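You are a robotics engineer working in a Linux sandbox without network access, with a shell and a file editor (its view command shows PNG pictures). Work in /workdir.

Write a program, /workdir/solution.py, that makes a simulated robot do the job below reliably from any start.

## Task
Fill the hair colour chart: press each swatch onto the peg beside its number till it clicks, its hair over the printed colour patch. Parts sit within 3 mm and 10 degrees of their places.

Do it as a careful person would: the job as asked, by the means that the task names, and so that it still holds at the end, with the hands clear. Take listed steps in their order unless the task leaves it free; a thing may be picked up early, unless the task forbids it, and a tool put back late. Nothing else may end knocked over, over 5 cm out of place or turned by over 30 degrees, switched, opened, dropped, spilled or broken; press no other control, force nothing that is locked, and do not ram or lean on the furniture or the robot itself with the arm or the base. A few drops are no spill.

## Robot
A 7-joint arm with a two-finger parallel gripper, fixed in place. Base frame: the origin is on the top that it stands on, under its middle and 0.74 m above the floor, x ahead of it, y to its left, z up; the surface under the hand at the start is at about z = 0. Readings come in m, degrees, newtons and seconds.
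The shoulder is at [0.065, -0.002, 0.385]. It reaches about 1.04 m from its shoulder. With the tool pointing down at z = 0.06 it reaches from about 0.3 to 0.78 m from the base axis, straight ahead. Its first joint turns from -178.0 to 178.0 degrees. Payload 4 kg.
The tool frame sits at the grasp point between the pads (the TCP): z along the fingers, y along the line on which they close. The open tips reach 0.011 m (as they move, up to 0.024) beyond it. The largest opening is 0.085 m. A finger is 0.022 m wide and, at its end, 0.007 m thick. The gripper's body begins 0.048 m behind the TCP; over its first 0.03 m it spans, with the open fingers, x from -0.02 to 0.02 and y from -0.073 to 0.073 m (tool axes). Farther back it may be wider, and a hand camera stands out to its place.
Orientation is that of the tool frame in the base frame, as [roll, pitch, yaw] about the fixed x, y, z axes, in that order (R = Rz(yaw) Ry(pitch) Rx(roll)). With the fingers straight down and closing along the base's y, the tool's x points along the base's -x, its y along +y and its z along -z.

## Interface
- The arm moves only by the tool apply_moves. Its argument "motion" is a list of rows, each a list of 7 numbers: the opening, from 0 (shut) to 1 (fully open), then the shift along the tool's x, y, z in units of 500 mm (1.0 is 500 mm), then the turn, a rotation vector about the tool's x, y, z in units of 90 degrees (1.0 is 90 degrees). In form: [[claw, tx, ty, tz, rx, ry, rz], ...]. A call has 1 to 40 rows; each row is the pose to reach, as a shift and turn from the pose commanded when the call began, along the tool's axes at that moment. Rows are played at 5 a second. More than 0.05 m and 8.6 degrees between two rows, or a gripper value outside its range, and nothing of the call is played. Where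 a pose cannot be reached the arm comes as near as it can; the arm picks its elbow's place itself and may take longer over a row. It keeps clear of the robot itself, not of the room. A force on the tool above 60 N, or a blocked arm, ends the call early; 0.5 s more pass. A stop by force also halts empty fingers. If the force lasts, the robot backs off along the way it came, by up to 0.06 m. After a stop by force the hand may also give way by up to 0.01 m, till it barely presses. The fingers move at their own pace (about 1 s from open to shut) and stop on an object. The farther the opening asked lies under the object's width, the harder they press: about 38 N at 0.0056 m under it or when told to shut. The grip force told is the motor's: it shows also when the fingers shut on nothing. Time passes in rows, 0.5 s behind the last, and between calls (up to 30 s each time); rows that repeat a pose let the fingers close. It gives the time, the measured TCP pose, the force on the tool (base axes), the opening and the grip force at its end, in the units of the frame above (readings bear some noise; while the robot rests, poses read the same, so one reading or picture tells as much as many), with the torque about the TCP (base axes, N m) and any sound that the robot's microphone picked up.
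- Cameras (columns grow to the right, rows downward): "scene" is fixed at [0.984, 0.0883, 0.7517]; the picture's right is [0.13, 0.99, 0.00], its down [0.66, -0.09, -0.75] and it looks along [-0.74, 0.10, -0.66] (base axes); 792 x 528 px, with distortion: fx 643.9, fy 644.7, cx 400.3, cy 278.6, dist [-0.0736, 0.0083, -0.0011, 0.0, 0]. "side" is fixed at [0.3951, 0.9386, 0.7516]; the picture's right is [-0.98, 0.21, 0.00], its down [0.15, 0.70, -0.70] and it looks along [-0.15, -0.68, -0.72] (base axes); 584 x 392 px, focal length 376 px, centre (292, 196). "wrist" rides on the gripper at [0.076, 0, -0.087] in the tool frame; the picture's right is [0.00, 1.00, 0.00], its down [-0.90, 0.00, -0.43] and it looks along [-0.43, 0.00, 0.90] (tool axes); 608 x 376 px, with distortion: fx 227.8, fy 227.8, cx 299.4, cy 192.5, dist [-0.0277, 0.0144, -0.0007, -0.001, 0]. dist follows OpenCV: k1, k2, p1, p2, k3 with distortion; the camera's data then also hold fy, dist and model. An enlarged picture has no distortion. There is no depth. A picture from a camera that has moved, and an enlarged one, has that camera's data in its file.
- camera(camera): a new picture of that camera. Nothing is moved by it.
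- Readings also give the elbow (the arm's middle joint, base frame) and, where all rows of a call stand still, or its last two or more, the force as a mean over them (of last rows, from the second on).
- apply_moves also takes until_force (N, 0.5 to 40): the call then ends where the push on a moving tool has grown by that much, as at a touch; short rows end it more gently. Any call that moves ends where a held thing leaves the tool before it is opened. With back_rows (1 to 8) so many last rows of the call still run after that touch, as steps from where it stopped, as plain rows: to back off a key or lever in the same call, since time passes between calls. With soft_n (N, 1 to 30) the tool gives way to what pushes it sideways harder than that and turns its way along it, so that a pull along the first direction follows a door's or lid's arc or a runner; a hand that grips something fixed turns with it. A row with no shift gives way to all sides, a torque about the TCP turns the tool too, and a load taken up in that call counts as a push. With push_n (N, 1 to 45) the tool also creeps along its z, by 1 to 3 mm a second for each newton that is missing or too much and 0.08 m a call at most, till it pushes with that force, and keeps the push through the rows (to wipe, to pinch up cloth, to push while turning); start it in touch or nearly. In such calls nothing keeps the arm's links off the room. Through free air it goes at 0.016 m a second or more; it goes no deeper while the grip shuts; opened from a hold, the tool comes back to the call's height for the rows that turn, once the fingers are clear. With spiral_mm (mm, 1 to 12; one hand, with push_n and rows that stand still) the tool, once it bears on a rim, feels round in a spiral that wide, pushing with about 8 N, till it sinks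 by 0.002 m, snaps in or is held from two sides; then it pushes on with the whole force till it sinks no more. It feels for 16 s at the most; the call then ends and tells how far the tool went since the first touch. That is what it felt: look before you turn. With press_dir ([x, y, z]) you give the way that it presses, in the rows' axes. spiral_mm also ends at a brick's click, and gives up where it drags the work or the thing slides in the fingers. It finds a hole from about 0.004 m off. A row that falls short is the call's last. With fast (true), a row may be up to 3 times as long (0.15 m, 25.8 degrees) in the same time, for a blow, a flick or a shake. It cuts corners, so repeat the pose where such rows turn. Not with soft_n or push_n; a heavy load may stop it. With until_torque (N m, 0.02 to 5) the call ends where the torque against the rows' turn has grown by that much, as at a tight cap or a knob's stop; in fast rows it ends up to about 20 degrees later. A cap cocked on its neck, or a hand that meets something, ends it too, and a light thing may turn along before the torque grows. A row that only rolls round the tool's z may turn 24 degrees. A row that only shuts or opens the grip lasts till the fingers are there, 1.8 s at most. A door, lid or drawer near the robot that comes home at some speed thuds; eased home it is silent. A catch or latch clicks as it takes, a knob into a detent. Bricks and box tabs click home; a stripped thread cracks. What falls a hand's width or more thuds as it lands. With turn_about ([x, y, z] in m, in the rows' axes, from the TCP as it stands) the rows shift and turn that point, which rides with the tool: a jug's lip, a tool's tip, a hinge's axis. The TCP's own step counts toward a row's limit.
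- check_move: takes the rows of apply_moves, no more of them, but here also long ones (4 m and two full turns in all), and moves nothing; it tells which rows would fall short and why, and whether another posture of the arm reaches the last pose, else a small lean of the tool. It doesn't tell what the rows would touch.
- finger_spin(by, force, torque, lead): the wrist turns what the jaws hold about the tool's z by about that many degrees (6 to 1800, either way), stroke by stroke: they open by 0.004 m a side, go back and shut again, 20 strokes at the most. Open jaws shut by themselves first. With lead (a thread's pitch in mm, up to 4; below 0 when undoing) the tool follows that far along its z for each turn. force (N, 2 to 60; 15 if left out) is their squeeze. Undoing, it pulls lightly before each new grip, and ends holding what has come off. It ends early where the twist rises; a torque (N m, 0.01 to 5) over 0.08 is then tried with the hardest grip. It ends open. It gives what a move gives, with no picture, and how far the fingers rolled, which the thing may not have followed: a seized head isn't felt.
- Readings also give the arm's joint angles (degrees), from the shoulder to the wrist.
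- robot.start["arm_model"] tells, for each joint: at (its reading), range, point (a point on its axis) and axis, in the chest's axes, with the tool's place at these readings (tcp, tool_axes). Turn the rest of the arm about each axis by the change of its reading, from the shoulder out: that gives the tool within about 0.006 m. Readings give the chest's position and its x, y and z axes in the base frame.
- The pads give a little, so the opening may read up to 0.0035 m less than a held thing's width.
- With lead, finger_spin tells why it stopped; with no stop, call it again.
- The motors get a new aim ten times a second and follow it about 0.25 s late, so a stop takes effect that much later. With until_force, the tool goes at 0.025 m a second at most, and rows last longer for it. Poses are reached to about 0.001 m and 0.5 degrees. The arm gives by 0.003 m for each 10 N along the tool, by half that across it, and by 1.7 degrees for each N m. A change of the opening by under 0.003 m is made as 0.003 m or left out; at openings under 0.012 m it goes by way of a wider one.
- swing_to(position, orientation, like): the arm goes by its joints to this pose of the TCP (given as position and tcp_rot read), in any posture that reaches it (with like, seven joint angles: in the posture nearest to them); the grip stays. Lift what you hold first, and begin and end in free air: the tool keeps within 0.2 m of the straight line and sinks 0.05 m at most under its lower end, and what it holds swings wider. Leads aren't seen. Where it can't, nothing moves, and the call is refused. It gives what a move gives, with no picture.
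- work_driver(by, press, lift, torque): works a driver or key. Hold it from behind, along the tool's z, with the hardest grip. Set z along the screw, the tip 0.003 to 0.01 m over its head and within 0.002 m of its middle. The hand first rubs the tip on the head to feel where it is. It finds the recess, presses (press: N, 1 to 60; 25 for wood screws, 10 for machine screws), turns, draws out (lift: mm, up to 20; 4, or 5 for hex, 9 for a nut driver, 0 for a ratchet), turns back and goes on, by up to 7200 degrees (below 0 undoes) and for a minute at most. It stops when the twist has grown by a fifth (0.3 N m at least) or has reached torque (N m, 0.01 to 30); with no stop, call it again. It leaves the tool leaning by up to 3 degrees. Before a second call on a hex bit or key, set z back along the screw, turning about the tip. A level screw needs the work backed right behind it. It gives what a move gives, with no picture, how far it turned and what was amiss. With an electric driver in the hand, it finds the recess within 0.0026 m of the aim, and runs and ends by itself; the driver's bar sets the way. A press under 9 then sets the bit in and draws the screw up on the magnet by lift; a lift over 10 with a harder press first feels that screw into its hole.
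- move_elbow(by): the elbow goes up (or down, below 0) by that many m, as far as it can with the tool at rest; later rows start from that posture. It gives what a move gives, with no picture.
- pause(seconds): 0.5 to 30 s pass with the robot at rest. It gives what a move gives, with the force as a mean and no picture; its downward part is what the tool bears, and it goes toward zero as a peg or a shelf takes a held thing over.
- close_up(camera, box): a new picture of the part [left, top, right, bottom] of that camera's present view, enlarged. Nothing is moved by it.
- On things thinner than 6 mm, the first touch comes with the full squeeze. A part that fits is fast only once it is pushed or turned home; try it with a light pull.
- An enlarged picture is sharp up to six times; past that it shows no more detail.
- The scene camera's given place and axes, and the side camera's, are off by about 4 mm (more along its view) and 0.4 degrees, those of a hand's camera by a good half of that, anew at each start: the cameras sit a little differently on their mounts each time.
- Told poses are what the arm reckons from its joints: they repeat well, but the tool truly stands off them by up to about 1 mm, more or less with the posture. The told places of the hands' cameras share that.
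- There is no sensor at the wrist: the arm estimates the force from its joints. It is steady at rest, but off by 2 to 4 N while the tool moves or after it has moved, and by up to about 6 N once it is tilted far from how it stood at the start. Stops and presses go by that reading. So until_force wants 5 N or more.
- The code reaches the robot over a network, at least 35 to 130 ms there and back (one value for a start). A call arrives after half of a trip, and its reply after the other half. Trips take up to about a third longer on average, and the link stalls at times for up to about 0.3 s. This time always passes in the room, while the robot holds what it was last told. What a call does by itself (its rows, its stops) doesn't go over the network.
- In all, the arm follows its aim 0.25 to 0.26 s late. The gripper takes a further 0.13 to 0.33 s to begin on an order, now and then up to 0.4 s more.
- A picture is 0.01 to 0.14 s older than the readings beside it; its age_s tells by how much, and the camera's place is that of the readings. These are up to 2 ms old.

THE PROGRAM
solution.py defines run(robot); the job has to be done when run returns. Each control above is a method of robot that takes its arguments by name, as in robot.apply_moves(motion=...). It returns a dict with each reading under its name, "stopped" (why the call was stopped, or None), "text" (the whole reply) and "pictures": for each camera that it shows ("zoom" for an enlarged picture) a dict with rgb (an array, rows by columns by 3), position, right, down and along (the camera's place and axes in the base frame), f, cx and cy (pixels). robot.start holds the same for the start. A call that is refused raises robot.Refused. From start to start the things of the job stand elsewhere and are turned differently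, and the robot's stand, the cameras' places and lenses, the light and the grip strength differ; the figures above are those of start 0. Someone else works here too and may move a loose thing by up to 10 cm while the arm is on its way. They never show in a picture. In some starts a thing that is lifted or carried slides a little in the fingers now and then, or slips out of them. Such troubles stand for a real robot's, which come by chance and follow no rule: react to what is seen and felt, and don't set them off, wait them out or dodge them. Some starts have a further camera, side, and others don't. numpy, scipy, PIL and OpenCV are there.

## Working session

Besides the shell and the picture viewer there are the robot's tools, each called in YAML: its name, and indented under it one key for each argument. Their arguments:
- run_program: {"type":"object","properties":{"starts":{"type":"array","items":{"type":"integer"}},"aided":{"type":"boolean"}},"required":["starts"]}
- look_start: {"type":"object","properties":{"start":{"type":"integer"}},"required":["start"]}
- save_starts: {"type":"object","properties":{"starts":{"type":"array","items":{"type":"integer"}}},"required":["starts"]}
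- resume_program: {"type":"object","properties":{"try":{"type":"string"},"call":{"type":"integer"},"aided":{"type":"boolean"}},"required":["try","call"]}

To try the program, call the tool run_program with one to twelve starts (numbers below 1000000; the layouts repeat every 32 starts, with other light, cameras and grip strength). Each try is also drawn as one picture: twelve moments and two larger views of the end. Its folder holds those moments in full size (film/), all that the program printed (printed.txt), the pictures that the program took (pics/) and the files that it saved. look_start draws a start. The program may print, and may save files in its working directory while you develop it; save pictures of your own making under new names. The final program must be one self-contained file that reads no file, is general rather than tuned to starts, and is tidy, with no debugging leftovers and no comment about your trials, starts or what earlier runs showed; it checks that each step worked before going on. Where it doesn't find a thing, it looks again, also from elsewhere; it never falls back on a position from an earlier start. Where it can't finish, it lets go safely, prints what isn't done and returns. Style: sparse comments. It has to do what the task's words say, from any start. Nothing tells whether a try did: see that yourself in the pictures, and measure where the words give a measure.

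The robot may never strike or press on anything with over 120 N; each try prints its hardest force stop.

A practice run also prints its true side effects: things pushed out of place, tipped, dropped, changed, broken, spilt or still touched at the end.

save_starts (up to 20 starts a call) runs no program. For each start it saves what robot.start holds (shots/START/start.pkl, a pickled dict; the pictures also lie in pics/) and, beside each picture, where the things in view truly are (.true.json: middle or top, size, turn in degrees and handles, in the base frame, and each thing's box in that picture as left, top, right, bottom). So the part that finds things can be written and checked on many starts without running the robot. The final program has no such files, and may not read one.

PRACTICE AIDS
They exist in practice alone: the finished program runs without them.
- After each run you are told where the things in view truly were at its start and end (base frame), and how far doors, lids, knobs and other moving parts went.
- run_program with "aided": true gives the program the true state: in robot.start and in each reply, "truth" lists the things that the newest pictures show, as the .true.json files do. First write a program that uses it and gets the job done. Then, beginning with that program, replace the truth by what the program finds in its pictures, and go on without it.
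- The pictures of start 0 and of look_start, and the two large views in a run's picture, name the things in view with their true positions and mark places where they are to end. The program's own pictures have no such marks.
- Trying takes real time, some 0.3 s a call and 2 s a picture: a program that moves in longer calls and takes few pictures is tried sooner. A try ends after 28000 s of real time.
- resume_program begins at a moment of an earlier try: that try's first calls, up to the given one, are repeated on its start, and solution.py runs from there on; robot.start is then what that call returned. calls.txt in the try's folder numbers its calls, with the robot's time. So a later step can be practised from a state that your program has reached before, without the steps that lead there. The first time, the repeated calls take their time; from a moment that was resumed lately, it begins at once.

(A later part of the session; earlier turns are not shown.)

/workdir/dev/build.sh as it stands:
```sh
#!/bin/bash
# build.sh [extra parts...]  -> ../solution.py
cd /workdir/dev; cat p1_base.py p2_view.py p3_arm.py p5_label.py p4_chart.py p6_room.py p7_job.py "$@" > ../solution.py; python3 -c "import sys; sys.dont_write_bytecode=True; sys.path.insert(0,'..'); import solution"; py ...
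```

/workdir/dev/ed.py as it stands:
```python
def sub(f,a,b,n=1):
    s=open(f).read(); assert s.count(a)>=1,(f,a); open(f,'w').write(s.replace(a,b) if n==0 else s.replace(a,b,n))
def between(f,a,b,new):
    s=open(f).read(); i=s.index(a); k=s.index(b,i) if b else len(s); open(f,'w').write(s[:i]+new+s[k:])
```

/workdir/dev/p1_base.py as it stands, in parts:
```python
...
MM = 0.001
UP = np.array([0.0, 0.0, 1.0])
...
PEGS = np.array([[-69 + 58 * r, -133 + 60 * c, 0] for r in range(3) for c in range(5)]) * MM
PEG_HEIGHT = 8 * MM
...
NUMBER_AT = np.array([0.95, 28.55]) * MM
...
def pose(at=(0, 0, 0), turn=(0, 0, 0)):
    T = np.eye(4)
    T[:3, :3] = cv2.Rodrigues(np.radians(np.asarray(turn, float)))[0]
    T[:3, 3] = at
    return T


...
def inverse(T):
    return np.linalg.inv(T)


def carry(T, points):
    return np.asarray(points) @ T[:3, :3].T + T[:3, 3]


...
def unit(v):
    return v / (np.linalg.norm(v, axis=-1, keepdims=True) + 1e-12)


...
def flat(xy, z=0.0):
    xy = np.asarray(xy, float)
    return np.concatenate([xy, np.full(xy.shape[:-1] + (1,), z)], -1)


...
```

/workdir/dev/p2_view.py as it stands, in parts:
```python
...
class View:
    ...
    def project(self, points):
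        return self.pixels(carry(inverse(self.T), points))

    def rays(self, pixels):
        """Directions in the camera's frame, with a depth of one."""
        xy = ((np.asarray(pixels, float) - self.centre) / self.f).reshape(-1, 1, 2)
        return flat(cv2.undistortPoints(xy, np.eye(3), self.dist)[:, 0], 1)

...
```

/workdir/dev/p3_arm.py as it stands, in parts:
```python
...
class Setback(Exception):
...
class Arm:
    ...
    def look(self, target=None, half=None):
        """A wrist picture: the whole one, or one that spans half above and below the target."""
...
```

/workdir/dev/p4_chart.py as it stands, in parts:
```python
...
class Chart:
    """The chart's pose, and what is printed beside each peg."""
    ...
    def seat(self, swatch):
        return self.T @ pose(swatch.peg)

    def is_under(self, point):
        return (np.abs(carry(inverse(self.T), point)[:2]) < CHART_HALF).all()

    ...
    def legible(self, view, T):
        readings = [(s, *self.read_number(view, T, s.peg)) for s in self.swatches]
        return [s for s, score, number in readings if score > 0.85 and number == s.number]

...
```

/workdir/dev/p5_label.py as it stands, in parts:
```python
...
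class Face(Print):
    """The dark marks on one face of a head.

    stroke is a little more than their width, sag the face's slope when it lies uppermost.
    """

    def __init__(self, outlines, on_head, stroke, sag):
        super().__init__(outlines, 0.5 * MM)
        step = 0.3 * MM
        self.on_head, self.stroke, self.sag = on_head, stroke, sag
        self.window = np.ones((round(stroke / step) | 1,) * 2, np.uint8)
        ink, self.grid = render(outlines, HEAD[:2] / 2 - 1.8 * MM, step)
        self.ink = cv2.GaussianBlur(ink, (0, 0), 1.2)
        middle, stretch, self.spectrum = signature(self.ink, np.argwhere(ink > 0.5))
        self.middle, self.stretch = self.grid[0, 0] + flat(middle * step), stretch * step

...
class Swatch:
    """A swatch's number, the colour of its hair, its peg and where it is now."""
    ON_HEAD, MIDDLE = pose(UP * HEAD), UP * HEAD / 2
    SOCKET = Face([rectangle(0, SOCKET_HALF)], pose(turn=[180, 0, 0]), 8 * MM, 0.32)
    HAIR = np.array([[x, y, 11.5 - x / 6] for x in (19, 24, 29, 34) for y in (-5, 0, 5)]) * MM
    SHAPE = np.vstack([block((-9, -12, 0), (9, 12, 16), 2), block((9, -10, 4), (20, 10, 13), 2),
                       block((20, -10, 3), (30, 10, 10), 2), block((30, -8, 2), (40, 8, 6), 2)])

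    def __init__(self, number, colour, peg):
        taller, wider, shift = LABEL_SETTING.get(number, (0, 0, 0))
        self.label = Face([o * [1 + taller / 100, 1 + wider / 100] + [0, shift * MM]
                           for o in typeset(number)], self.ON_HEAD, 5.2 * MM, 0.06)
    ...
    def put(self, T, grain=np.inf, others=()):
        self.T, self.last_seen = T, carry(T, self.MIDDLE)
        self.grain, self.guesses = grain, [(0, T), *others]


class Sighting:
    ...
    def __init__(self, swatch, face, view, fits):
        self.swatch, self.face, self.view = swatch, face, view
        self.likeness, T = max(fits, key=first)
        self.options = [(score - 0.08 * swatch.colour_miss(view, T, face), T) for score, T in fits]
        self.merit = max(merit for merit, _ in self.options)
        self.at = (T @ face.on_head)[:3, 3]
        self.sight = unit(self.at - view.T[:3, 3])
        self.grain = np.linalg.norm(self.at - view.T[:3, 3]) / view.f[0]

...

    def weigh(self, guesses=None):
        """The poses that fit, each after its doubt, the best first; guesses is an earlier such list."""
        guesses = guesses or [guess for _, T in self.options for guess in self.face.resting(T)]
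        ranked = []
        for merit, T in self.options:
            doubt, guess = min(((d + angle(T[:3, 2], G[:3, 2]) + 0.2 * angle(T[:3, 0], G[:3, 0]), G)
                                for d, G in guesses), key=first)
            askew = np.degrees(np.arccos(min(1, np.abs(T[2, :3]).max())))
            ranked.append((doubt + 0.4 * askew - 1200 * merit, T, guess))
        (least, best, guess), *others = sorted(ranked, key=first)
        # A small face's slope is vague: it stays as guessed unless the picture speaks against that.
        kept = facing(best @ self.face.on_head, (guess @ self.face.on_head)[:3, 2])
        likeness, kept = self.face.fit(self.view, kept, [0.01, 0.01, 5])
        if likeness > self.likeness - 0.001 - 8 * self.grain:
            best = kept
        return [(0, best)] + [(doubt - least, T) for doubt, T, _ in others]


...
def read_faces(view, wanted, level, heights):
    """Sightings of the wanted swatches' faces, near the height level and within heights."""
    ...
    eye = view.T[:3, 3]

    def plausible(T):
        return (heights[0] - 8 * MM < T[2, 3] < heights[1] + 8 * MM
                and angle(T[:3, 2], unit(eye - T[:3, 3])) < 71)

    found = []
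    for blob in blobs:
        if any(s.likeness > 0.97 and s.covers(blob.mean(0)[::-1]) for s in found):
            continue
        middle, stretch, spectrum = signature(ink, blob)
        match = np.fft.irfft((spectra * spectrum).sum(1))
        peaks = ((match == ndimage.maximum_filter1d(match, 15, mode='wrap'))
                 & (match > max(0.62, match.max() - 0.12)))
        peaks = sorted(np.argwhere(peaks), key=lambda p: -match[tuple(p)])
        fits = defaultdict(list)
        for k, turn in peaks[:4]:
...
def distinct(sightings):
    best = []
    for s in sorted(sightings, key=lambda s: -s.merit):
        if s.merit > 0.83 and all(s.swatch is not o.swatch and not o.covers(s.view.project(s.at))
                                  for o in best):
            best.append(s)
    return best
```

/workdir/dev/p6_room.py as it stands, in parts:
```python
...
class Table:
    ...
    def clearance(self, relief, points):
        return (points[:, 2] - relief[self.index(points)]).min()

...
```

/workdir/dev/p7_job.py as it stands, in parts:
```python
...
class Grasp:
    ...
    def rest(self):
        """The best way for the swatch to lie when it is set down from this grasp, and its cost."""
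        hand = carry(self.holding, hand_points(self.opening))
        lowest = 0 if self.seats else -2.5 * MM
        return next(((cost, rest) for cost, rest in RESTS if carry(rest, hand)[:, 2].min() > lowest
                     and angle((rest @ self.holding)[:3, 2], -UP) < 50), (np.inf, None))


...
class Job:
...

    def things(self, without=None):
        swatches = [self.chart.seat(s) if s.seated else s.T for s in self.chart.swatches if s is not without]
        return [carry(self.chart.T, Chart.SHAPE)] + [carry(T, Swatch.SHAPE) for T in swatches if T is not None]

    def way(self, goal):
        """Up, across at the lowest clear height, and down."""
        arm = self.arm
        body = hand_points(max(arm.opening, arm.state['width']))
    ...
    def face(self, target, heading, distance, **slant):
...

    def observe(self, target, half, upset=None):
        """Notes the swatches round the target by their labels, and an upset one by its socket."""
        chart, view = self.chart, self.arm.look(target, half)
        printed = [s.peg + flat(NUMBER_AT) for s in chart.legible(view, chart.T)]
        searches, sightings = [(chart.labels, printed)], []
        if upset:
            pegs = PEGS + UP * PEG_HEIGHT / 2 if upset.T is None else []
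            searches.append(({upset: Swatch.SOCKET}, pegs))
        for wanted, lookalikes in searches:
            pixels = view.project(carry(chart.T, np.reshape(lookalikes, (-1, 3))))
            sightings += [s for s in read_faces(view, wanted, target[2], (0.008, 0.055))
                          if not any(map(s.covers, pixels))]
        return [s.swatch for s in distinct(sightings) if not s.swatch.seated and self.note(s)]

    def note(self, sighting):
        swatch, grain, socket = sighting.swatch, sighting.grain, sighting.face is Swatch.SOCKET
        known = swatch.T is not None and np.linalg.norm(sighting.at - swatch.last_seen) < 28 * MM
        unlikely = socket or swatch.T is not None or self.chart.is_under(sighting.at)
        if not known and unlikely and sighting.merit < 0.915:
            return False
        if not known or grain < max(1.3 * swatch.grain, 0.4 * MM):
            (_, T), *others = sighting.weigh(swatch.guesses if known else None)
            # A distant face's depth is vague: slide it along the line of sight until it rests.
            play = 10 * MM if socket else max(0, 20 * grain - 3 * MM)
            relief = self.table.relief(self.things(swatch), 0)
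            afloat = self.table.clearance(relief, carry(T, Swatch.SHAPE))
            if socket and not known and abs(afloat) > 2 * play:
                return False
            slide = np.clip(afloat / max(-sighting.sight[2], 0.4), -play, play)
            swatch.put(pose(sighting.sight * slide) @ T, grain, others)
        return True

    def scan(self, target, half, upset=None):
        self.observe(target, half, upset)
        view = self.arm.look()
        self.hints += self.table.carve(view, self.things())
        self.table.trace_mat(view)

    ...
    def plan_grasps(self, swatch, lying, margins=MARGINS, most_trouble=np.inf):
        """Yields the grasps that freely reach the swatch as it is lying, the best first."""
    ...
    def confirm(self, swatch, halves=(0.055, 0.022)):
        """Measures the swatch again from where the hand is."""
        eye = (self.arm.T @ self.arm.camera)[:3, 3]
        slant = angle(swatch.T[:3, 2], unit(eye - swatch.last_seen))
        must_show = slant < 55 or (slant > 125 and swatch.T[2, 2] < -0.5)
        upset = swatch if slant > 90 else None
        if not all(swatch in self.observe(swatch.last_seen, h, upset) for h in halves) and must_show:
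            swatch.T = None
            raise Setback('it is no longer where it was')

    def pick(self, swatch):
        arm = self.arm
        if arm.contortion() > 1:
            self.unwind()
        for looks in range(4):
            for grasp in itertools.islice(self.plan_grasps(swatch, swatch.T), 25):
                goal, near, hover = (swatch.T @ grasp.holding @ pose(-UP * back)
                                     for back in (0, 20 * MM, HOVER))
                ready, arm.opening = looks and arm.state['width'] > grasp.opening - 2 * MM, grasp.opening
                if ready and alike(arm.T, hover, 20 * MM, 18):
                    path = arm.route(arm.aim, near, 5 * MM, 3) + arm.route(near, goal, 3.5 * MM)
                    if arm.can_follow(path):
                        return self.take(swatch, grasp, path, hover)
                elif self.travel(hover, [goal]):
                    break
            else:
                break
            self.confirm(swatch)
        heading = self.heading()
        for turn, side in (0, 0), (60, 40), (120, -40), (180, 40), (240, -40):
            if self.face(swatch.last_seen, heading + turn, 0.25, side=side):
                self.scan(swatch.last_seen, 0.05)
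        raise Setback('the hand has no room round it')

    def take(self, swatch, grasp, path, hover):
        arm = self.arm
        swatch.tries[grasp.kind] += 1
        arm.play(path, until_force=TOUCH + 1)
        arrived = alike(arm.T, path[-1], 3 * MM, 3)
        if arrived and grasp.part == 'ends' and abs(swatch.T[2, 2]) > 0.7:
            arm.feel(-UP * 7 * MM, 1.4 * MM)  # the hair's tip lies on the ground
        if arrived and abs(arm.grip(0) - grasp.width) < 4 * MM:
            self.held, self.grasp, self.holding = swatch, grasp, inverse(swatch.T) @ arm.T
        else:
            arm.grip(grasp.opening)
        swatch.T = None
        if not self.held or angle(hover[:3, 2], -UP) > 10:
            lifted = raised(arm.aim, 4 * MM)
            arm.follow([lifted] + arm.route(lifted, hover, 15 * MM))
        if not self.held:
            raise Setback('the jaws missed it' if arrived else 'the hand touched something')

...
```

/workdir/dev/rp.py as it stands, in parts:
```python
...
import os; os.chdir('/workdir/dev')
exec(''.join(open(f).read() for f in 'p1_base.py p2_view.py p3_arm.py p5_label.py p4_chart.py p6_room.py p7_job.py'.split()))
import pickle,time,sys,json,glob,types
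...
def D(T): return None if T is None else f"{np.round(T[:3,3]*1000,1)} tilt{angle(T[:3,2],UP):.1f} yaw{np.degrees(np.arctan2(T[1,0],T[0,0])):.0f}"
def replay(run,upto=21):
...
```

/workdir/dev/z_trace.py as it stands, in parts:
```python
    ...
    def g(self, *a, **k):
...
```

View /workdir/v/m.png

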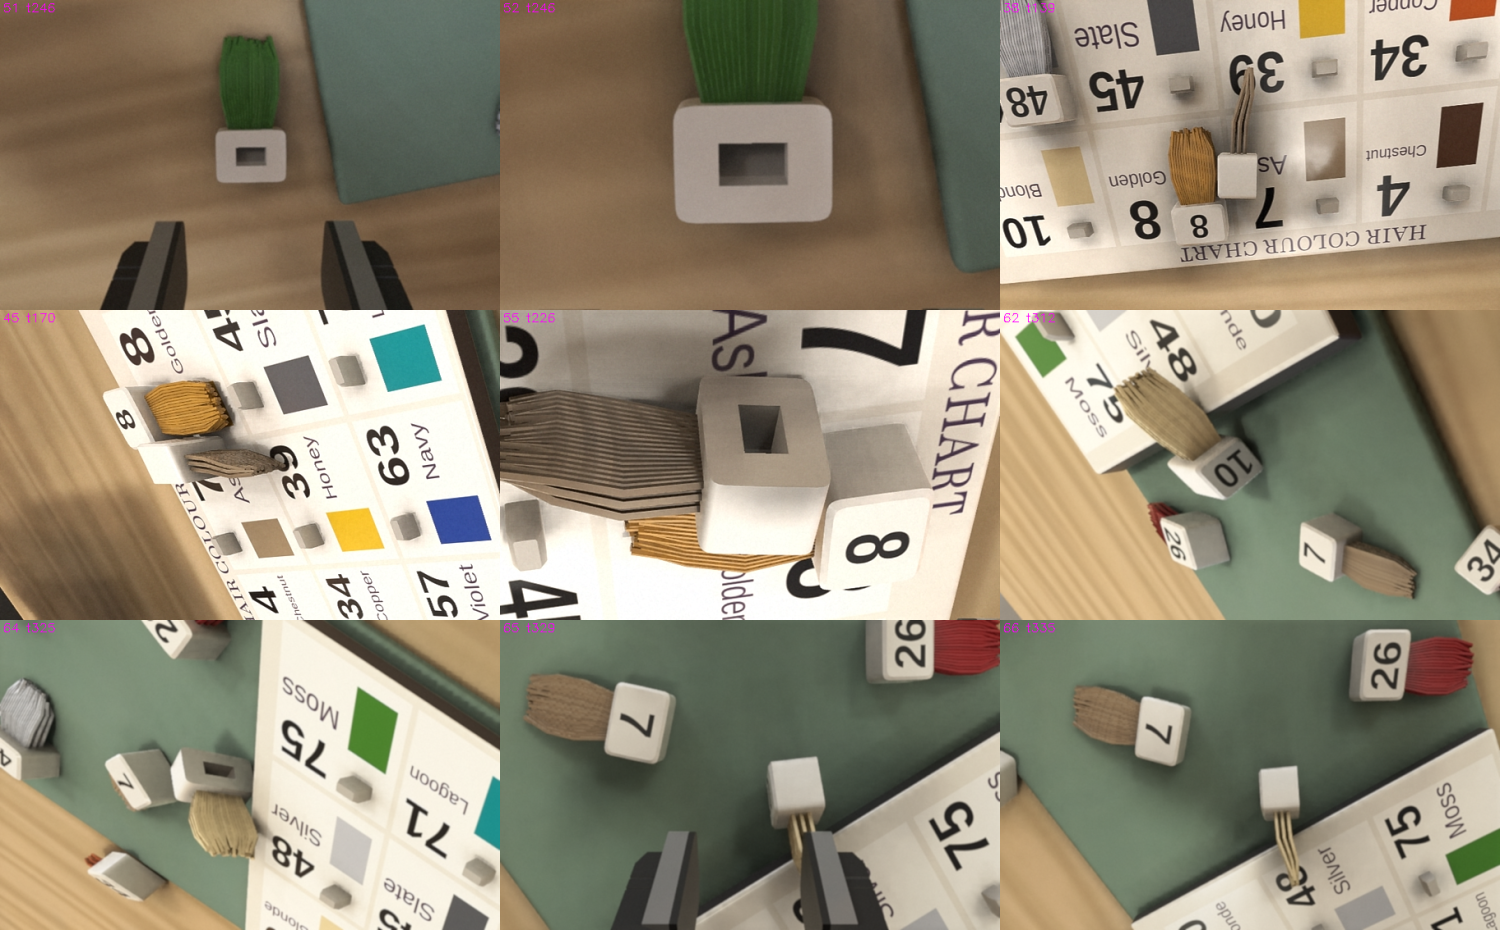

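```bash
cd /workdir/dev; python3 - <<'E'
from ed import *
J='p7_job.py'; L='p5_label.py'
between(L,'        self.grain = np.linalg.norm(self.at','    def weigh','''        self.grain = face.vagueness * np.linalg.norm(self.at - view.T[:3, 3]) / view.f[0]
        self.expected = swatch.T is not None and self.covers(swatch.last_seen, 26 * MM)

    def covers(self, point, within=10 * MM):
        return np.linalg.norm(np.cross(self.sight, point - self.at)) < within

''')
sub(L,"if any(s.likeness > 0.97 and s.covers(blob.mean(0)[::-1]) for s in found):","""ray = view.T[:3, :3] @ unit(view.rays(blob.mean(0)[::-1])[0])
        if any(s.likeness > 0.97 and s.covers(eye + ray * (ray @ (s.at - eye))) for s in found):""")
sub(L,"""        if s.merit > 0.83 and all(s.swatch is not o.swatch and not o.covers(s.view.project(s.at))
                                  for o in best):""","""        if s.merit > 0.83 and not any(s.swatch is o.swatch or o.covers(s.at) for o in best):""")
sub(L,'''    stroke is a little more than their width, sag the face's slope when it lies uppermost.
''','''    stroke is a little more than their width, sag the face's slope when it lies uppermost, and
    vagueness how much less they tell of the pose than a label does.
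''')
sub(L,'on_head, stroke, sag):','on_head, stroke, sag, vagueness=1):')
sub(L,'self.stroke, self.sag = on_head, stroke, sag','self.stroke, self.sag, self.vagueness = on_head, stroke, sag, vagueness')
sub(L,'8 * MM, 0.32)','8 * MM, 0.32, 4)')
between(J,'    def observe','    def scan','''    def observe(self, target, half, upset=None):
        """Notes the swatches round the target by their labels, and an upset one by its socket."""
        chart, view = self.chart, self.arm.look(target, half)

        def read(faces, lookalikes):
            return [s for s in read_faces(view, faces, target[2], (0.008, 0.055))
                    if s.expected or not any(s.covers(carry(chart.T, at)) for at in lookalikes)]

        sightings = read(chart.labels, [s.peg + flat(NUMBER_AT) for s in chart.legible(view, chart.T)])
        if upset:
            sightings += read({upset: Swatch.SOCKET}, PEGS + UP * PEG_HEIGHT / 2)
        return [s.swatch for s in distinct(sightings) if not s.swatch.seated and self.note(s)]

    def note(self, sighting):
        """Updates a swatch's pose; False if the sighting is not to be believed."""
        swatch, grain, known = sighting.swatch, sighting.grain, sighting.expected
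        socket = sighting.face is Swatch.SOCKET
        unlikely = socket or swatch.T is not None or self.chart.is_under(sighting.at)
        if not known and unlikely and sighting.merit < 0.915:
            return False
        if not known or grain < max(1.3 * swatch.grain, 0.4 * MM):
            (_, T), *others = sighting.weigh(swatch.guesses if known else None)
            # A distant face's depth is vague: slide it along the line of sight until it rests.
            relief, shape = self.table.relief(self.things(swatch), 0), carry(T, Swatch.SHAPE)
            slides = np.linspace(-1, 1, 31) * np.clip(20 * grain - 3 * MM, 0, 25 * MM)
            misfit, slide = min((abs(self.table.clearance(relief, shape + s * sighting.sight))
                                 + 0.2 * abs(s), s) for s in slides)
            if socket and not known and misfit > 10 * MM:
                return False
            swatch.put(pose(slide * sighting.sight) @ T, grain, others)
        return True

''')
between(J,'    def things','    def way','''    def things(self, without=None):
        """Points on the chart and on the swatches, where they were last seen."""
        poses = [self.chart.seat(s) if s.seated else s.guesses[0][1]
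                 for s in self.chart.swatches if s.guesses and s is not without]
        return [carry(self.chart.T, Chart.SHAPE)] + [carry(T, Swatch.SHAPE) for T in poses]

''')
sub(J,'''        upset = swatch if slant > 90 else None
        if not all(''','''        upset, halves = (swatch, halves[:1]) if slant > 90 else (None, halves)
        if not all(''')
sub(J,'''inverse(swatch.T) @ arm.T
        else:''','''inverse(swatch.T) @ arm.T
            swatch.guesses = None
        else:''')
sub(J,'''        raise Setback('the hand has no room round it')''','''        swatch.T = None
        raise Setback('the hand has no room round it')''')
E
cat > t21.py <<'E'
from rp import *
def show(run,n,ks):
    j=replay(run); s=j.sw[n]; s.T=None
    for m in re.findall(r"'(\d+) OK@(\d+)",open(f'../runs/{run}/printed.txt').read()):
        if int(m[1])<float(j.L['log'][ks[0]][0]): j.sw[m[0]].seated=True; j.sw[m[0]].put(j.chart.seat(j.sw[m[0]]))
    for k in ks:
        j.arm.look=lambda *a:View(j.L['log'][k][1])
        r=j.observe(np.array([0,0,0.025]),0,s)
        print(run,k,s in r,D(s.T), s.T is not None and np.round(carry(s.T,[15.5*MM,0,8*MM])*1000), round(s.grain*1000,2))
    if s.T is not None: print('   ',[(g.kind,round(g.cost),g.rest[0]) for g in itertools.islice(j.plan_grasps(s,s.T),4)])
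for a in sys.argv[1:]:
    run,n,*ks=a.split(','); show(run,n,list(map(int,ks)))
E
python3 t21.py 016_start16,75,49,51 016_start17,7,38,39,42,43,44,45,52,53,54 016_start6,10,58,62,63,64 015_start19,1,37,41,42,46 015_start14,7,60,62 015_start1,4,23,25
```

```text
016_start16 49 True [230.3 637.6  18.5] tilt162.3 yaw-13 [242. 635.   6.] 1.67
016_start16 51 True [230.7 637.7  18.3] tilt162.3 yaw-13 [243. 635.   6.] 1.11
    [(('head', 195, 0, 0), 4, 330), (('head', 180, 0, 180), 4, 330), (('head', 195, 0, 180), 11, 330), (('head', 180, 0, 0), 4, 330)]
016_start17 38 False None False 0.7
016_start17 39 False None False 0.7
016_start17 42 False None False 0.7
016_start17 43 False None False 0.7
016_start17 44 False None False 0.7
016_start17 45 False None False 0.7
016_start17 52 True [245.4 228.2  36.2] tilt90.0 yaw-7 [262. 234.  35.] 2.09
016_start17 53 True [246.5 227.6  34.9] tilt90.0 yaw-7 [263. 233.  33.] 2.41
016_start17 54 True [246.  228.3  35.4] tilt90.0 yaw-7 [262. 234.  34.] 1.07
    [(('ends', 255, 0, 0), 65, 230), (('ends', 270, 0, 0), 56, 230), (('faces', -8, 0, 180), 29, 230), (('ends', 270, 0, 180), 56, 230)]
016_start6 58 False None False 0.73
016_start6 62 True [354.1 487.8  22.7] tilt90.0 yaw-116 [341. 479.  30.] 0.49
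016_start6 63 False [354.1 487.8  22.7] tilt90.0 yaw-116 [341. 479.  30.] 0.49
016_start6 64 True [354.1 487.8  22.7] tilt90.0 yaw-116 [341. 479.  30.] 0.49
    [(('faces', 120, 0, 180), 20, 200), (('faces', 135, 0, 180), 15, 200), (('faces', 105, 0, 180), 27, 200), (('faces', 150, 0, 180), 16, 230)]
015_start19 37 False None False 0.67
015_start19 41 True [288.2  34.7  20. ] tilt73.6 yaw-77 [284.  18.  21.] 2.15
015_start19 42 True [291.4  36.4  21.4] tilt87.4 yaw-76 [287.  19.  20.] 1.08
015_start19 46 True [290.7  35.9  21.2] tilt80.3 yaw-76 [287.  19.  21.] 1.19
    [(('ends', 90, 0, 180), 40, 230), (('ends', 105, 0, 180), 44, 230), (('ends', 120, 0, 180), 48, 230), (('faces', 180, 0, 180), 59, 230)]
015_start14 60 True [341.5 395.8  42.3] tilt162.3 yaw-70 [346. 384.  30.] 1.37
015_start14 62 True [342.4 395.5  42.6] tilt162.3 yaw-69 [347. 384.  30.] 1.09
    [(('head', 135, 0, 180), 11, 200), (('hair', 135, 0, 180), 36, 200), (('head', 195, 0, 180), 0, 330), (('head', 195, 0, 0), 0, 330)]
015_start1 23 True [306.1 235.9  41.7] tilt162.3 yaw-44 [315. 227.  29.] 1.42
015_start1 25 True [306.9 235.7  41.3] tilt162.3 yaw-43 [316. 227.  29.] 1.1
    [(('head', 135, 0, 180), 15, 200), (('head', 180, 0, 180), 8, 330), (('head', 195, 0, 180), 15, 330), (('head', 165, 0, 180), 4, 330)]
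```

```bash
cd /workdir/dev; cat > t23.py <<'E'
from rp import *
from multiprocessing import Pool
def one(a):
    run,n,ks=a
    j=replay(run,9); out=[]
    for k in ks:
      v=View(j.L['log'][k][1])
      for nn in n:
        s=j.sw[nn]
        for g in read_faces(v,{s:Swatch.SOCKET},0.025,(0.008,0.055)):
            if g.merit>0.9:
                d=min(np.linalg.norm(np.cross(g.sight,p-g.at)) for p in carry(j.chart.T,PEGS+UP*0.004))
                out.append(f"{run[-7:]} {k} {nn} m{g.merit:.3f} l{g.likeness:.3f} peg {d*1000:.0f} at {np.round(g.at*1000)}")
    return out
for o in Pool(2).map(one,[('016_start17',['7','48'],[38,39,42,43,44,45,52,53]),('015_start14',['7','48'],[60,62]),('016_start6',['10','48'],[62,63,64])]): print(*o,sep='\n')
E
python3 t23.py | head -70
```

```text
start17 39 48 m0.908 l0.921 peg 1 at [233. 201.  51.]
start17 39 48 m0.909 l0.922 peg 1 at [232. 200.  45.]
start17 44 7 m0.954 l0.980 peg 10 at [242. 235.  30.]
start17 44 48 m0.960 l0.980 peg 10 at [242. 235.  30.]
start17 45 7 m0.924 l0.957 peg 2 at [372. 253.  51.]
start17 45 7 m0.923 l0.962 peg 2 at [375. 203.  54.]
start17 45 7 m0.915 l0.949 peg 2 at [364. 254.  44.]
start17 45 7 m0.928 l0.955 peg 2 at [328. 203.  54.]
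start17 45 48 m0.945 l0.957 peg 2 at [372. 253.  51.]
start17 45 48 m0.934 l0.962 peg 2 at [375. 203.  54.]
start17 45 48 m0.935 l0.949 peg 2 at [364. 254.  44.]
start17 45 48 m0.910 l0.951 peg 2 at [367. 201.  47.]
start17 45 48 m0.939 l0.955 peg 2 at [328. 203.  54.]
start17 52 7 m0.945 l0.967 peg 29 at [245. 229.  34.]
start17 52 48 m0.953 l0.967 peg 29 at [245. 229.  34.]
start17 53 7 m0.959 l0.986 peg 10 at [240. 240.  27.]
start17 53 48 m0.967 l0.986 peg 10 at [240. 240.  27.]
start14 60 7 m0.977 l0.986 peg 18 at [341. 395.  48.]
start14 60 48 m0.975 l0.986 peg 18 at [341. 395.  48.]
start14 62 7 m0.973 l0.984 peg 11 at [343. 394.  46.]
start14 62 48 m0.969 l0.984 peg 11 at [343. 394.  46.]
_start6 64 10 m0.955 l0.967 peg 40 at [343. 505.   8.]
_start6 64 10 m0.918 l0.940 peg 73 at [223. 595.   8.]
_start6 64 10 m0.926 l0.942 peg 40 at [358. 485.  23.]
_start6 64 10 m0.906 l0.928 peg 73 at [233. 585.  14.]
_start6 64 48 m0.948 l0.967 peg 40 at [343. 505.   8.]
_start6 64 48 m0.929 l0.940 peg 73 at [223. 595.   8.]
_start6 64 48 m0.915 l0.930 peg 2 at [372. 390.  56.]
_start6 64 48 m0.924 l0.942 peg 40 at [358. 485.  23.]
_start6 64 48 m0.918 l0.928 peg 73 at [233. 585.  14.]
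```

```bash
cd /workdir/dev; python3 - <<'E'
from ed import *
J='p7_job.py'
between(J,'        def read(faces','        return [s.swatch for s in distinct','''        def read(faces, lookalikes, within):
            return [s for s in read_faces(view, faces, target[2], (0.008, 0.055)) if s.expected
                    or not any(s.covers(carry(chart.T, at), within) for at in lookalikes)]

        printed = [s.peg + flat(NUMBER_AT) for s in chart.legible(view, chart.T)]
        sightings = read(chart.labels, printed, 10 * MM)
        if upset:
            sightings += read({upset: Swatch.SOCKET}, PEGS + UP * PEG_HEIGHT / 2, 6 * MM)
''')
sub(J,'merit < 0.915','merit < 0.925')
E
./build.sh z_trace.py
```

```text
1601 ../solution.py
```

run_program:
  starts: [78,81,76,80,86,88,95,68,84,83,74,92]

```text
start 78: the program ran to its end; ended at 561 s after 452 calls; force stops 0; side effects: none; picture: runs/017_start78/film.png
truly, at the start (base frame, m): black hair swatch middle [0.459, -0.085, 0.011], turned 153.0 degrees; chestnut hair swatch middle [0.392, 0.053, 0.016], turned -20.0 degrees; ash hair swatch middle [0.386, 0.564, 0.016], turned 85.0 degrees; golden hair swatch middle [0.386, 0.111, 0.016], turned 95.0 degrees; blonde hair swatch middle [0.393, 0.698, 0.016], turned 121.0 degrees; cherry hair swatch middle [0.386, 0.511, 0.016], turned 94.0 degrees; copper hair swatch middle [0.253, 0.548, 0.016], turned -11.0 degrees; honey hair swatch middle [0.249, 0.051, 0.016], turned 23.0 degrees; slate hair swatch middle [0.296, -0.002, 0.016], turned 89.0 degrees; silver hair swatch middle [0.296, 0.62, 0.016], turned 82.0 degrees; rose hair swatch middle [0.276, -0.052, 0.016], turned 71.0 degrees; violet hair swatch middle [0.296, 0.109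, 0.016], turned 88.0 degrees; navy hair swatch middle [0.374, 0.628, 0.016], turned -86.0 degrees; lagoon hair swatch middle [0.388, -0.009, 0.016], turned -107.0 degrees; moss hair swatch middle [0.232, 0.679, 0.013], turned -64.0 degrees; hair colour chart middle [0.345, 0.31, 0.019], turned 90.0 degrees
truly, at the end (base frame, m): black hair swatch middle [0.292, 0.177, 0.03], turned 90.0 degrees; chestnut hair swatch middle [0.292, 0.237, 0.03], turned 90.0 degrees; ash hair swatch middle [0.292, 0.297, 0.03], turned 90.0 degrees; golden hair swatch middle [0.292, 0.357, 0.03], turned 90.0 degrees; blonde hair swatch middle [0.292, 0.418, 0.03], turned 90.0 degrees; cherry hair swatch middle [0.35, 0.178, 0.03], turned 90.0 degrees; copper hair swatch middle [0.35, 0.238, 0.03], turned 91.0 degrees; honey hair swatch middle [0.35, 0.297, 0.03], turned 90.0 degrees; slate hair swatch middle [0.35, 0.357, 0.03], turned 90.0 degrees; silver hair swatch middle [0.35, 0.418, 0.03], turned 91.0 degrees; rose hair swatch middle [0.408, 0.177, 0.03], turned 90.0 degrees; violet hair swatch middle [0.408, 0.237, 0.03], turned 90.0 degrees; navy hair swatch middle [0.408, 0.297, 0.03], turned 90.0 degrees; lagoon hair swatch middle [0.408, 0.357, 0.03], turned 90.0 degrees; moss hair swatch middle [0.408, 0.417, 0.03], turned 90.0 degrees; hair colour chart middle [0.346, 0.31, 0.019], turned 90.0 degrees
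                                                                                                                                                                                                                                                                                                                                                                                                                                                                                                                                                                                                                                                                                                                                                                                                                                                                                                                                                                                                                                                                                                                                                                                                                                                                                                                                                                                                                                                                                                                                                                                                                                                                                                                                                                                                                                                                                                                                                                                                                                                                                                                                                                                                                                                                                                                                                                                               
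SUMMARY t 561.2 snaps 15 swings 1 peak 43 left [] ['1 laid head32', '75@451: stopped in row 14: the held thing left the tool; the command', '75 laid head195', '75 laid head135', '75 laid hair45']

start 81: the program ran to its end; ended at 556 s after 466 calls; force stops 0; side effects: none; picture: runs/017_start81/film.png
truly, at the start (base frame, m): black hair swatch middle [0.387, -0.185, 0.016], turned 110.0 degrees; chestnut hair swatch middle [0.391, -0.031, 0.016], turned 14.0 degrees; ash hair swatch middle [0.375, 0.444, 0.016], turned 68.0 degrees; golden hair swatch middle [0.487, 0.074, 0.008], turned 26.0 degrees; blonde hair swatch middle [0.336, 0.579, 0.016], turned 93.0 degrees; cherry hair swatch middle [0.313, 0.409, 0.016], turned 5.0 degrees; copper hair swatch middle [0.189, 0.444, 0.013], turned 59.0 degrees; honey hair swatch middle [0.246, -0.045, 0.016], turned 95.0 degrees; slate hair swatch middle [0.246, -0.102, 0.016], turned 89.0 degrees; silver hair swatch middle [0.246, 0.52, 0.016], turned 82.0 degrees; rose hair swatch middle [0.246, -0.156, 0.016], turned 98.0 degrees; violet hair swatch middle [0.246, 0.009, 0.016], turned 88.0 degrees; navy hair swatch middle [0.336, 0.523, 0.016], turned 95.0 degrees; lagoon hair swatch middle [0.336, -0.101, 0.016], turned 95.0 degrees; moss hair swatch middle [0.246, 0.579, 0.016], turned 95.0 degrees; hair colour chart middle [0.295, 0.21, 0.019], turned 90.0 degrees
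truly, at the end (base frame, m): black hair swatch middle [0.242, 0.077, 0.03], turned 90.0 degrees; chestnut hair swatch middle [0.242, 0.137, 0.03], turned 90.0 degrees; ash hair swatch middle [0.242, 0.197, 0.03], turned 91.0 degrees; golden hair swatch middle [0.242, 0.257, 0.03], turned 90.0 degrees; blonde hair swatch middle [0.242, 0.317, 0.03], turned 90.0 degrees; cherry hair swatch middle [0.3, 0.077, 0.03], turned 90.0 degrees; copper hair swatch middle [0.3, 0.137, 0.03], turned 90.0 degrees; honey hair swatch middle [0.3, 0.197, 0.03], turned 90.0 degrees; slate hair swatch middle [0.3, 0.257, 0.03], turned 90.0 degrees; silver hair swatch middle [0.3, 0.317, 0.03], turned 90.0 degrees; rose hair swatch middle [0.358, 0.077, 0.03], turned 90.0 degrees; violet hair swatch middle [0.358, 0.137, 0.03], turned 90.0 degrees; navy hair swatch middle [0.358, 0.197, 0.03], turned 90.0 degrees; lagoon hair swatch middle [0.358, 0.257, 0.03], turned 90.0 degrees; moss hair swatch middle [0.358, 0.317, 0.03], turned 90.0 degrees; hair colour chart middle [0.295, 0.21, 0.019], turned 90.0 degrees
                                                                                                                                                                                                                                                                                                                                                                                                                                                                                                                                                                                                                                                                                                                                                                                                                                                                                                                                                                                                                                                                                                                                                                                                                                                                                                                                   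                                                                                                                                                                                                                                                                                                                                                                                                                                                                                                                                                                                                                                                                                                                                                                                                                                                                                                                                                                                                                                                       
SUMMARY t 556.4 snaps 15 swings 2 peak 46 left [] ['8@62: the jaws missed it', '1 laid ends32', '4 laid head8', '10@236: stopped in row 7: the held thing left the tool; the commande', '10 laid ends0']

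start 76: the program ran to its end; ended at 571 s after 432 calls; force stops 0; side effects: none; picture: runs/017_start76/film.png
truly, at the start (base frame, m): black hair swatch middle [0.418, -0.08, 0.016], turned -119.0 degrees; chestnut hair swatch middle [0.386, 0.054, 0.016], turned 90.0 degrees; ash hair swatch middle [0.419, 0.582, 0.016], turned -95.0 degrees; golden hair swatch middle [0.418, 0.107, 0.016], turned 15.0 degrees; blonde hair swatch middle [0.453, 0.684, 0.014], turned 107.0 degrees; cherry hair swatch middle [0.324, 0.521, 0.016], turned -81.0 degrees; copper hair swatch middle [0.234, 0.592, 0.012], turned 165.0 degrees; honey hair swatch middle [0.296, 0.055, 0.016], turned 95.0 degrees; slate hair swatch middle [0.233, 0.01, 0.013], turned -106.0 degrees; silver hair swatch middle [0.296, 0.62, 0.016], turned 82.0 degrees; rose hair swatch middle [0.282, -0.08, 0.016], turned 129.0 degrees; violet hair swatch middle [0.296, 0.109, 0.016], turned 88.0 degrees; navy hair swatch middle [0.383, 0.629, 0.016], turned -92.0 degrees; lagoon hair swatch middle [0.385, 0.005, 0.016], turned -108.0 degrees; moss hair swatch middle [0.296, 0.679, 0.016], turned 95.0 degrees; staff t-shirt middle [0.494, -0.239, 0.05], its own corners (two of the hem, then the upper outer ends) [[0.451, -0.338, 0.006], [0.469, -0.306, 0.005], [0.534, -0.336, 0.035], [0.519, -0.335, 0.008]], the middle of its top edge [0.516, -0.18, 0.082], 12% lying open
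truly, at the end (base frame, m): black hair swatch middle [0.292, 0.178, 0.03], turned 90.0 degrees; chestnut hair swatch middle [0.292, 0.238, 0.03], turned 90.0 degrees; ash hair swatch middle [0.292, 0.298, 0.03], turned 90.0 degrees; golden hair swatch middle [0.292, 0.358, 0.03], turned 90.0 degrees; blonde hair swatch middle [0.292, 0.418, 0.03], turned 90.0 degrees; cherry hair swatch middle [0.35, 0.178, 0.03], turned 90.0 degrees; copper hair swatch middle [0.35, 0.238, 0.03], turned 90.0 degrees; honey hair swatch middle [0.35, 0.298, 0.03], turned 90.0 degrees; slate hair swatch middle [0.35, 0.358, 0.03], turned 90.0 degrees; silver hair swatch middle [0.35, 0.418, 0.03], turned 90.0 degrees; rose hair swatch middle [0.408, 0.177, 0.03], turned 90.0 degrees; violet hair swatch middle [0.408, 0.237, 0.03], turned 90.0 degrees; navy hair swatch middle [0.408, 0.298, 0.03], turned 91.0 degrees; lagoon hair swatch middle [0.408, 0.358, 0.03], turned 90.0 degrees; moss hair swatch middle [0.408, 0.418, 0.03], turned 90.0 degrees; hair colour chart middle [0.346, 0.311, 0.019], turned 90.0 degrees
                                                                                                                                                                                                                                                                                                                                                                                                                                                                                                                                                                                                                                                                                                                                                                                                                                                                                                                                                                                                                                                                                                                                                                                                                                                                                                                             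                                                                                                                                                                                                                                                                                                                                                                                                                                                                                                                                                                                                                                                                                                                                                                                                                                                                                                                                                                                                                                                                                                                         
SUMMARY t 570.5 snaps 15 swings 3 peak 43 left [] ['1 laid ends315', '26@256: stopped in row 2: the held thing left the tool; the commande']

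start 80: the program ran to its end; ended at 770 s after 595 calls; force stops 0; side effects: none; picture: runs/017_start80/film.png
truly, at the start (base frame, m): black hair swatch middle [0.41, -0.168, 0.012], turned 124.0 degrees; chestnut hair swatch middle [0.336, -0.046, 0.016], turned 90.0 degrees; ash hair swatch middle [0.336, 0.464, 0.016], turned 85.0 degrees; golden hair swatch middle [0.401, -0.025, 0.014], turned 131.0 degrees; blonde hair swatch middle [0.336, 0.579, 0.016], turned 93.0 degrees; cherry hair swatch middle [0.336, 0.411, 0.016], turned 94.0 degrees; copper hair swatch middle [0.249, 0.46, 0.016], turned -17.0 degrees; honey hair swatch middle [0.18, -0.062, 0.008], turned 165.0 degrees; slate hair swatch middle [0.26, -0.1, 0.016], turned 138.0 degrees; silver hair swatch middle [0.217, 0.527, 0.016], turned 169.0 degrees; rose hair swatch middle [0.209, -0.168, 0.016], turned -171.0 degrees; violet hair swatch middle [0.246, 0.009, 0.016], turned 88.0 degrees; navy hair swatch middle [0.394, 0.519, 0.016], turned -172.0 degrees; lagoon hair swatch middle [0.329, -0.158, 0.016], turned 37.0 degrees; moss hair swatch middle [0.246, 0.579, 0.016], turned 95.0 degrees; hair colour chart middle [0.295, 0.21, 0.019], turned 90.0 degrees
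truly, at the end (base frame, m): black hair swatch middle [0.242, 0.077, 0.03], turned 90.0 degrees; chestnut hair swatch middle [0.242, 0.137, 0.03], turned 90.0 degrees; ash hair swatch middle [0.242, 0.197, 0.03], turned 90.0 degrees; golden hair swatch middle [0.242, 0.257, 0.03], turned 90.0 degrees; blonde hair swatch middle [0.242, 0.317, 0.03], turned 89.0 degrees; cherry hair swatch middle [0.3, 0.077, 0.03], turned 91.0 degrees; copper hair swatch middle [0.3, 0.137, 0.03], turned 90.0 degrees; honey hair swatch middle [0.3, 0.197, 0.03], turned 90.0 degrees; slate hair swatch middle [0.3, 0.257, 0.03], turned 90.0 degrees; silver hair swatch middle [0.3, 0.317, 0.03], turned 90.0 degrees; rose hair swatch middle [0.358, 0.077, 0.03], turned 90.0 degrees; violet hair swatch middle [0.358, 0.137, 0.03], turned 90.0 degrees; navy hair swatch middle [0.358, 0.197, 0.03], turned 89.0 degrees; lagoon hair swatch middle [0.358, 0.257, 0.03], turned 90.0 degrees; moss hair swatch middle [0.358, 0.317, 0.03], turned 90.0 degrees; hair colour chart middle [0.295, 0.21, 0.019], turned 90.0 degrees
                                                                                                                                                                                                                                                                                                                                                                                                                                                                                                                                                                                                                                                                                                                                                                                                                                                                                                                                                                                                                                                                                                                                                                                                                                                                                                                                   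                                                                                                                                                                                                                                                                                                                                                                                                                                                                                                                                                                                                                                                                                                                                                                                                                                                                                                                
SUMMARY t 769.9 snaps 15 swings 3 peak 47 left [] ['1@73: its label does not show in the hand', '1 laid head32', '39@318: the hand has no room round it', '39@353: the hand has no room round it', '75@534: it is no longer where it was', '39@681: the hand has no room round it', '39@704: the hand has no room round it', '39 laid ends-24']

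start 86: the program ran to its end; ended at 536 s after 439 calls; force stops 0; side effects: none; picture: runs/017_start86/film.png
truly, at the start (base frame, m): black hair swatch middle [0.412, -0.083, 0.016], turned 61.0 degrees; chestnut hair swatch middle [0.386, 0.054, 0.016], turned 90.0 degrees; ash hair swatch middle [0.386, 0.564, 0.016], turned 85.0 degrees; golden hair swatch middle [0.386, 0.111, 0.016], turned 95.0 degrees; blonde hair swatch middle [0.452, 0.689, 0.014], turned 85.0 degrees; cherry hair swatch middle [0.511, 0.519, 0.008], turned 157.0 degrees; copper hair swatch middle [0.305, 0.539, 0.016], turned -8.0 degrees; honey hair swatch middle [0.296, 0.055, 0.016], turned 95.0 degrees; slate hair swatch middle [0.259, 0.001, 0.016], turned 167.0 degrees; silver hair swatch middle [0.313, 0.624, 0.016], turned -69.0 degrees; rose hair swatch middle [0.318, -0.05, 0.016], turned 130.0 degrees; violet hair swatch middle [0.296, 0.109, 0.016], turned 88.0 degrees; navy hair swatch middle [0.386, 0.623, 0.016], turned 95.0 degrees; lagoon hair swatch middle [0.404, 0.004, 0.016], turned -60.0 degrees; moss hair swatch middle [0.241, 0.685, 0.013], turned 111.0 degrees; hair colour chart middle [0.345, 0.31, 0.019], turned 90.0 degrees
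truly, at the end (base frame, m): black hair swatch middle [0.292, 0.178, 0.03], turned 90.0 degrees; chestnut hair swatch middle [0.292, 0.237, 0.03], turned 90.0 degrees; ash hair swatch middle [0.292, 0.297, 0.03], turned 90.0 degrees; golden hair swatch middle [0.292, 0.358, 0.03], turned 90.0 degrees; blonde hair swatch middle [0.292, 0.418, 0.03], turned 91.0 degrees; cherry hair swatch middle [0.35, 0.178, 0.03], turned 90.0 degrees; copper hair swatch middle [0.35, 0.237, 0.03], turned 90.0 degrees; honey hair swatch middle [0.35, 0.297, 0.03], turned 90.0 degrees; slate hair swatch middle [0.35, 0.357, 0.03], turned 89.0 degrees; silver hair swatch middle [0.35, 0.417, 0.03], turned 90.0 degrees; rose hair swatch middle [0.408, 0.177, 0.03], turned 90.0 degrees; violet hair swatch middle [0.408, 0.237, 0.03], turned 90.0 degrees; navy hair swatch middle [0.408, 0.298, 0.03], turned 90.0 degrees; lagoon hair swatch middle [0.408, 0.357, 0.03], turned 90.0 degrees; moss hair swatch middle [0.408, 0.417, 0.03], turned 90.0 degrees; hair colour chart middle [0.346, 0.31, 0.019], turned 90.0 degrees
                                                                                                                                                                                                                                                                                                                                                                                                                                                                                                                                                                                                                                                                                                                                                                                                                                                                                                                                                                                                                                                                                                                                                                                                                                                                                                                              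                                                                                                                                                                                                                                                                                                                                                                                                                                                                                                                                                                                                                                                                                                                                                                                                                                                                                                                                                                                                                                                                                                                                                        
SUMMARY t 535.8 snaps 15 swings 2 peak 47 left [] ['1 laid head-24', '48@330: it is no longer where it was']

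start 88: the program ran to its end; ended at 518 s after 428 calls; force stops 0; side effects: none; picture: runs/017_start88/film.png
truly, at the start (base frame, m): black hair swatch middle [0.43, -0.074, 0.016], turned 111.0 degrees; chestnut hair swatch middle [0.386, 0.054, 0.016], turned 90.0 degrees; ash hair swatch middle [0.442, 0.546, 0.016], turned 12.0 degrees; golden hair swatch middle [0.457, 0.089, 0.013], turned 99.0 degrees; blonde hair swatch middle [0.308, 0.671, 0.016], turned -110.0 degrees; cherry hair swatch middle [0.386, 0.511, 0.016], turned 94.0 degrees; copper hair swatch middle [0.237, 0.548, 0.013], turned 133.0 degrees; honey hair swatch middle [0.296, 0.055, 0.016], turned 95.0 degrees; slate hair swatch middle [0.285, 0.006, 0.016], turned -105.0 degrees; silver hair swatch middle [0.296, 0.62, 0.016], turned 82.0 degrees; rose hair swatch middle [0.291, -0.061, 0.016], turned -48.0 degrees; violet hair swatch middle [0.296, 0.109, 0.016], turned 88.0 degrees; navy hair swatch middle [0.386, 0.623, 0.016], turned 95.0 degrees; lagoon hair swatch middle [0.405, -0.003, 0.016], turned 156.0 degrees; moss hair swatch middle [0.235, 0.689, 0.012], turned 39.0 degrees; hair colour chart middle [0.345, 0.31, 0.019], turned 90.0 degrees
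truly, at the end (base frame, m): black hair swatch middle [0.292, 0.178, 0.03], turned 90.0 degrees; chestnut hair swatch middle [0.292, 0.238, 0.03], turned 90.0 degrees; ash hair swatch middle [0.292, 0.298, 0.03], turned 90.0 degrees; golden hair swatch middle [0.292, 0.358, 0.03], turned 90.0 degrees; blonde hair swatch middle [0.292, 0.418, 0.03], turned 90.0 degrees; cherry hair swatch middle [0.35, 0.178, 0.03], turned 90.0 degrees; copper hair swatch middle [0.35, 0.238, 0.03], turned 91.0 degrees; honey hair swatch middle [0.35, 0.298, 0.03], turned 90.0 degrees; slate hair swatch middle [0.35, 0.358, 0.03], turned 90.0 degrees; silver hair swatch middle [0.35, 0.418, 0.03], turned 90.0 degrees; rose hair swatch middle [0.408, 0.178, 0.03], turned 90.0 degrees; violet hair swatch middle [0.408, 0.238, 0.03], turned 90.0 degrees; navy hair swatch middle [0.408, 0.298, 0.03], turned 90.0 degrees; lagoon hair swatch middle [0.408, 0.358, 0.03], turned 90.0 degrees; moss hair swatch middle [0.408, 0.418, 0.03], turned 90.0 degrees; hair colour chart middle [0.346, 0.311, 0.019], turned 90.0 degrees
                                                                                                                                                                                                                                                                                                                                                                                                                                                                                                                                                                                                                                                                                                                                                                                                                                                                                                                                                                                                                                                                                                                                                                                                                                                                                                                             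                                                                                                                                                                                                                                                                                                                                                                                                                                                                                                                                                                                                                                                                                                                                                                                                                                                                                                                                                                                                                                                                             
SUMMARY t 518.3 snaps 15 swings 1 peak 44 left [] ['1@72: its label does not show in the hand', '1 laid head24', '63@426: stopped in row 5: the held thing left the tool; the commande']

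start 95: the program ran to its end; ended at 681 s after 531 calls; force stops 0; side effects: none; picture: runs/017_start95/film.png
truly, at the start (base frame, m): black hair swatch middle [0.389, -0.142, 0.015], turned 149.0 degrees; chestnut hair swatch middle [0.382, 0.017, 0.016], turned -96.0 degrees; ash hair swatch middle [0.386, 0.514, 0.016], turned 85.0 degrees; golden hair swatch middle [0.463, 0.033, 0.012], turned -61.0 degrees; blonde hair swatch middle [0.446, 0.654, 0.015], turned 154.0 degrees; cherry hair swatch middle [0.414, 0.449, 0.016], turned -80.0 degrees; copper hair swatch middle [0.279, 0.49, 0.016], turned -29.0 degrees; honey hair swatch middle [0.296, 0.005, 0.016], turned 95.0 degrees; slate hair swatch middle [0.284, -0.039, 0.016], turned -86.0 degrees; silver hair swatch middle [0.296, 0.57, 0.016], turned 82.0 degrees; rose hair swatch middle [0.223, -0.16, 0.008], turned -98.0 degrees; violet hair swatch middle [0.296, 0.059, 0.016], turned 88.0 degrees; navy hair swatch middle [0.409, 0.567, 0.016], turned 119.0 degrees; lagoon hair swatch middle [0.386, -0.051, 0.016], turned 95.0 degrees; moss hair swatch middle [0.274, 0.621, 0.016], turned 93.0 degrees
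truly, at the end (base frame, m): black hair swatch middle [0.292, 0.127, 0.03], turned 90.0 degrees; chestnut hair swatch middle [0.292, 0.187, 0.03], turned 90.0 degrees; ash hair swatch middle [0.292, 0.247, 0.03], turned 90.0 degrees; golden hair swatch middle [0.292, 0.307, 0.03], turned 90.0 degrees; blonde hair swatch middle [0.292, 0.367, 0.03], turned 90.0 degrees; cherry hair swatch middle [0.35, 0.127, 0.03], turned 89.0 degrees; copper hair swatch middle [0.35, 0.187, 0.03], turned 89.0 degrees; honey hair swatch middle [0.35, 0.247, 0.03], turned 90.0 degrees; slate hair swatch middle [0.35, 0.307, 0.03], turned 90.0 degrees; silver hair swatch middle [0.35, 0.367, 0.03], turned 90.0 degrees; rose hair swatch middle [0.408, 0.127, 0.03], turned 90.0 degrees; violet hair swatch middle [0.408, 0.187, 0.03], turned 90.0 degrees; navy hair swatch middle [0.408, 0.247, 0.03], turned 90.0 degrees; lagoon hair swatch middle [0.408, 0.307, 0.03], turned 90.0 degrees; moss hair swatch middle [0.408, 0.367, 0.03], turned 90.0 degrees; hair colour chart middle [0.346, 0.26, 0.019], turned 90.0 degrees
                                                                                                                                                                                                                                                                                                                                                                                                                                                                                                                                                                                                                                                                                                                                                                                                                                                                                                                                                                                                                                                                                                                                                                                                                                                                                                                              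                                                                                                                                                                                                                                                                                                                                                                                                                                                                                                                                                                                                                                                                                                                                                                                                                                                                                                                                                                        
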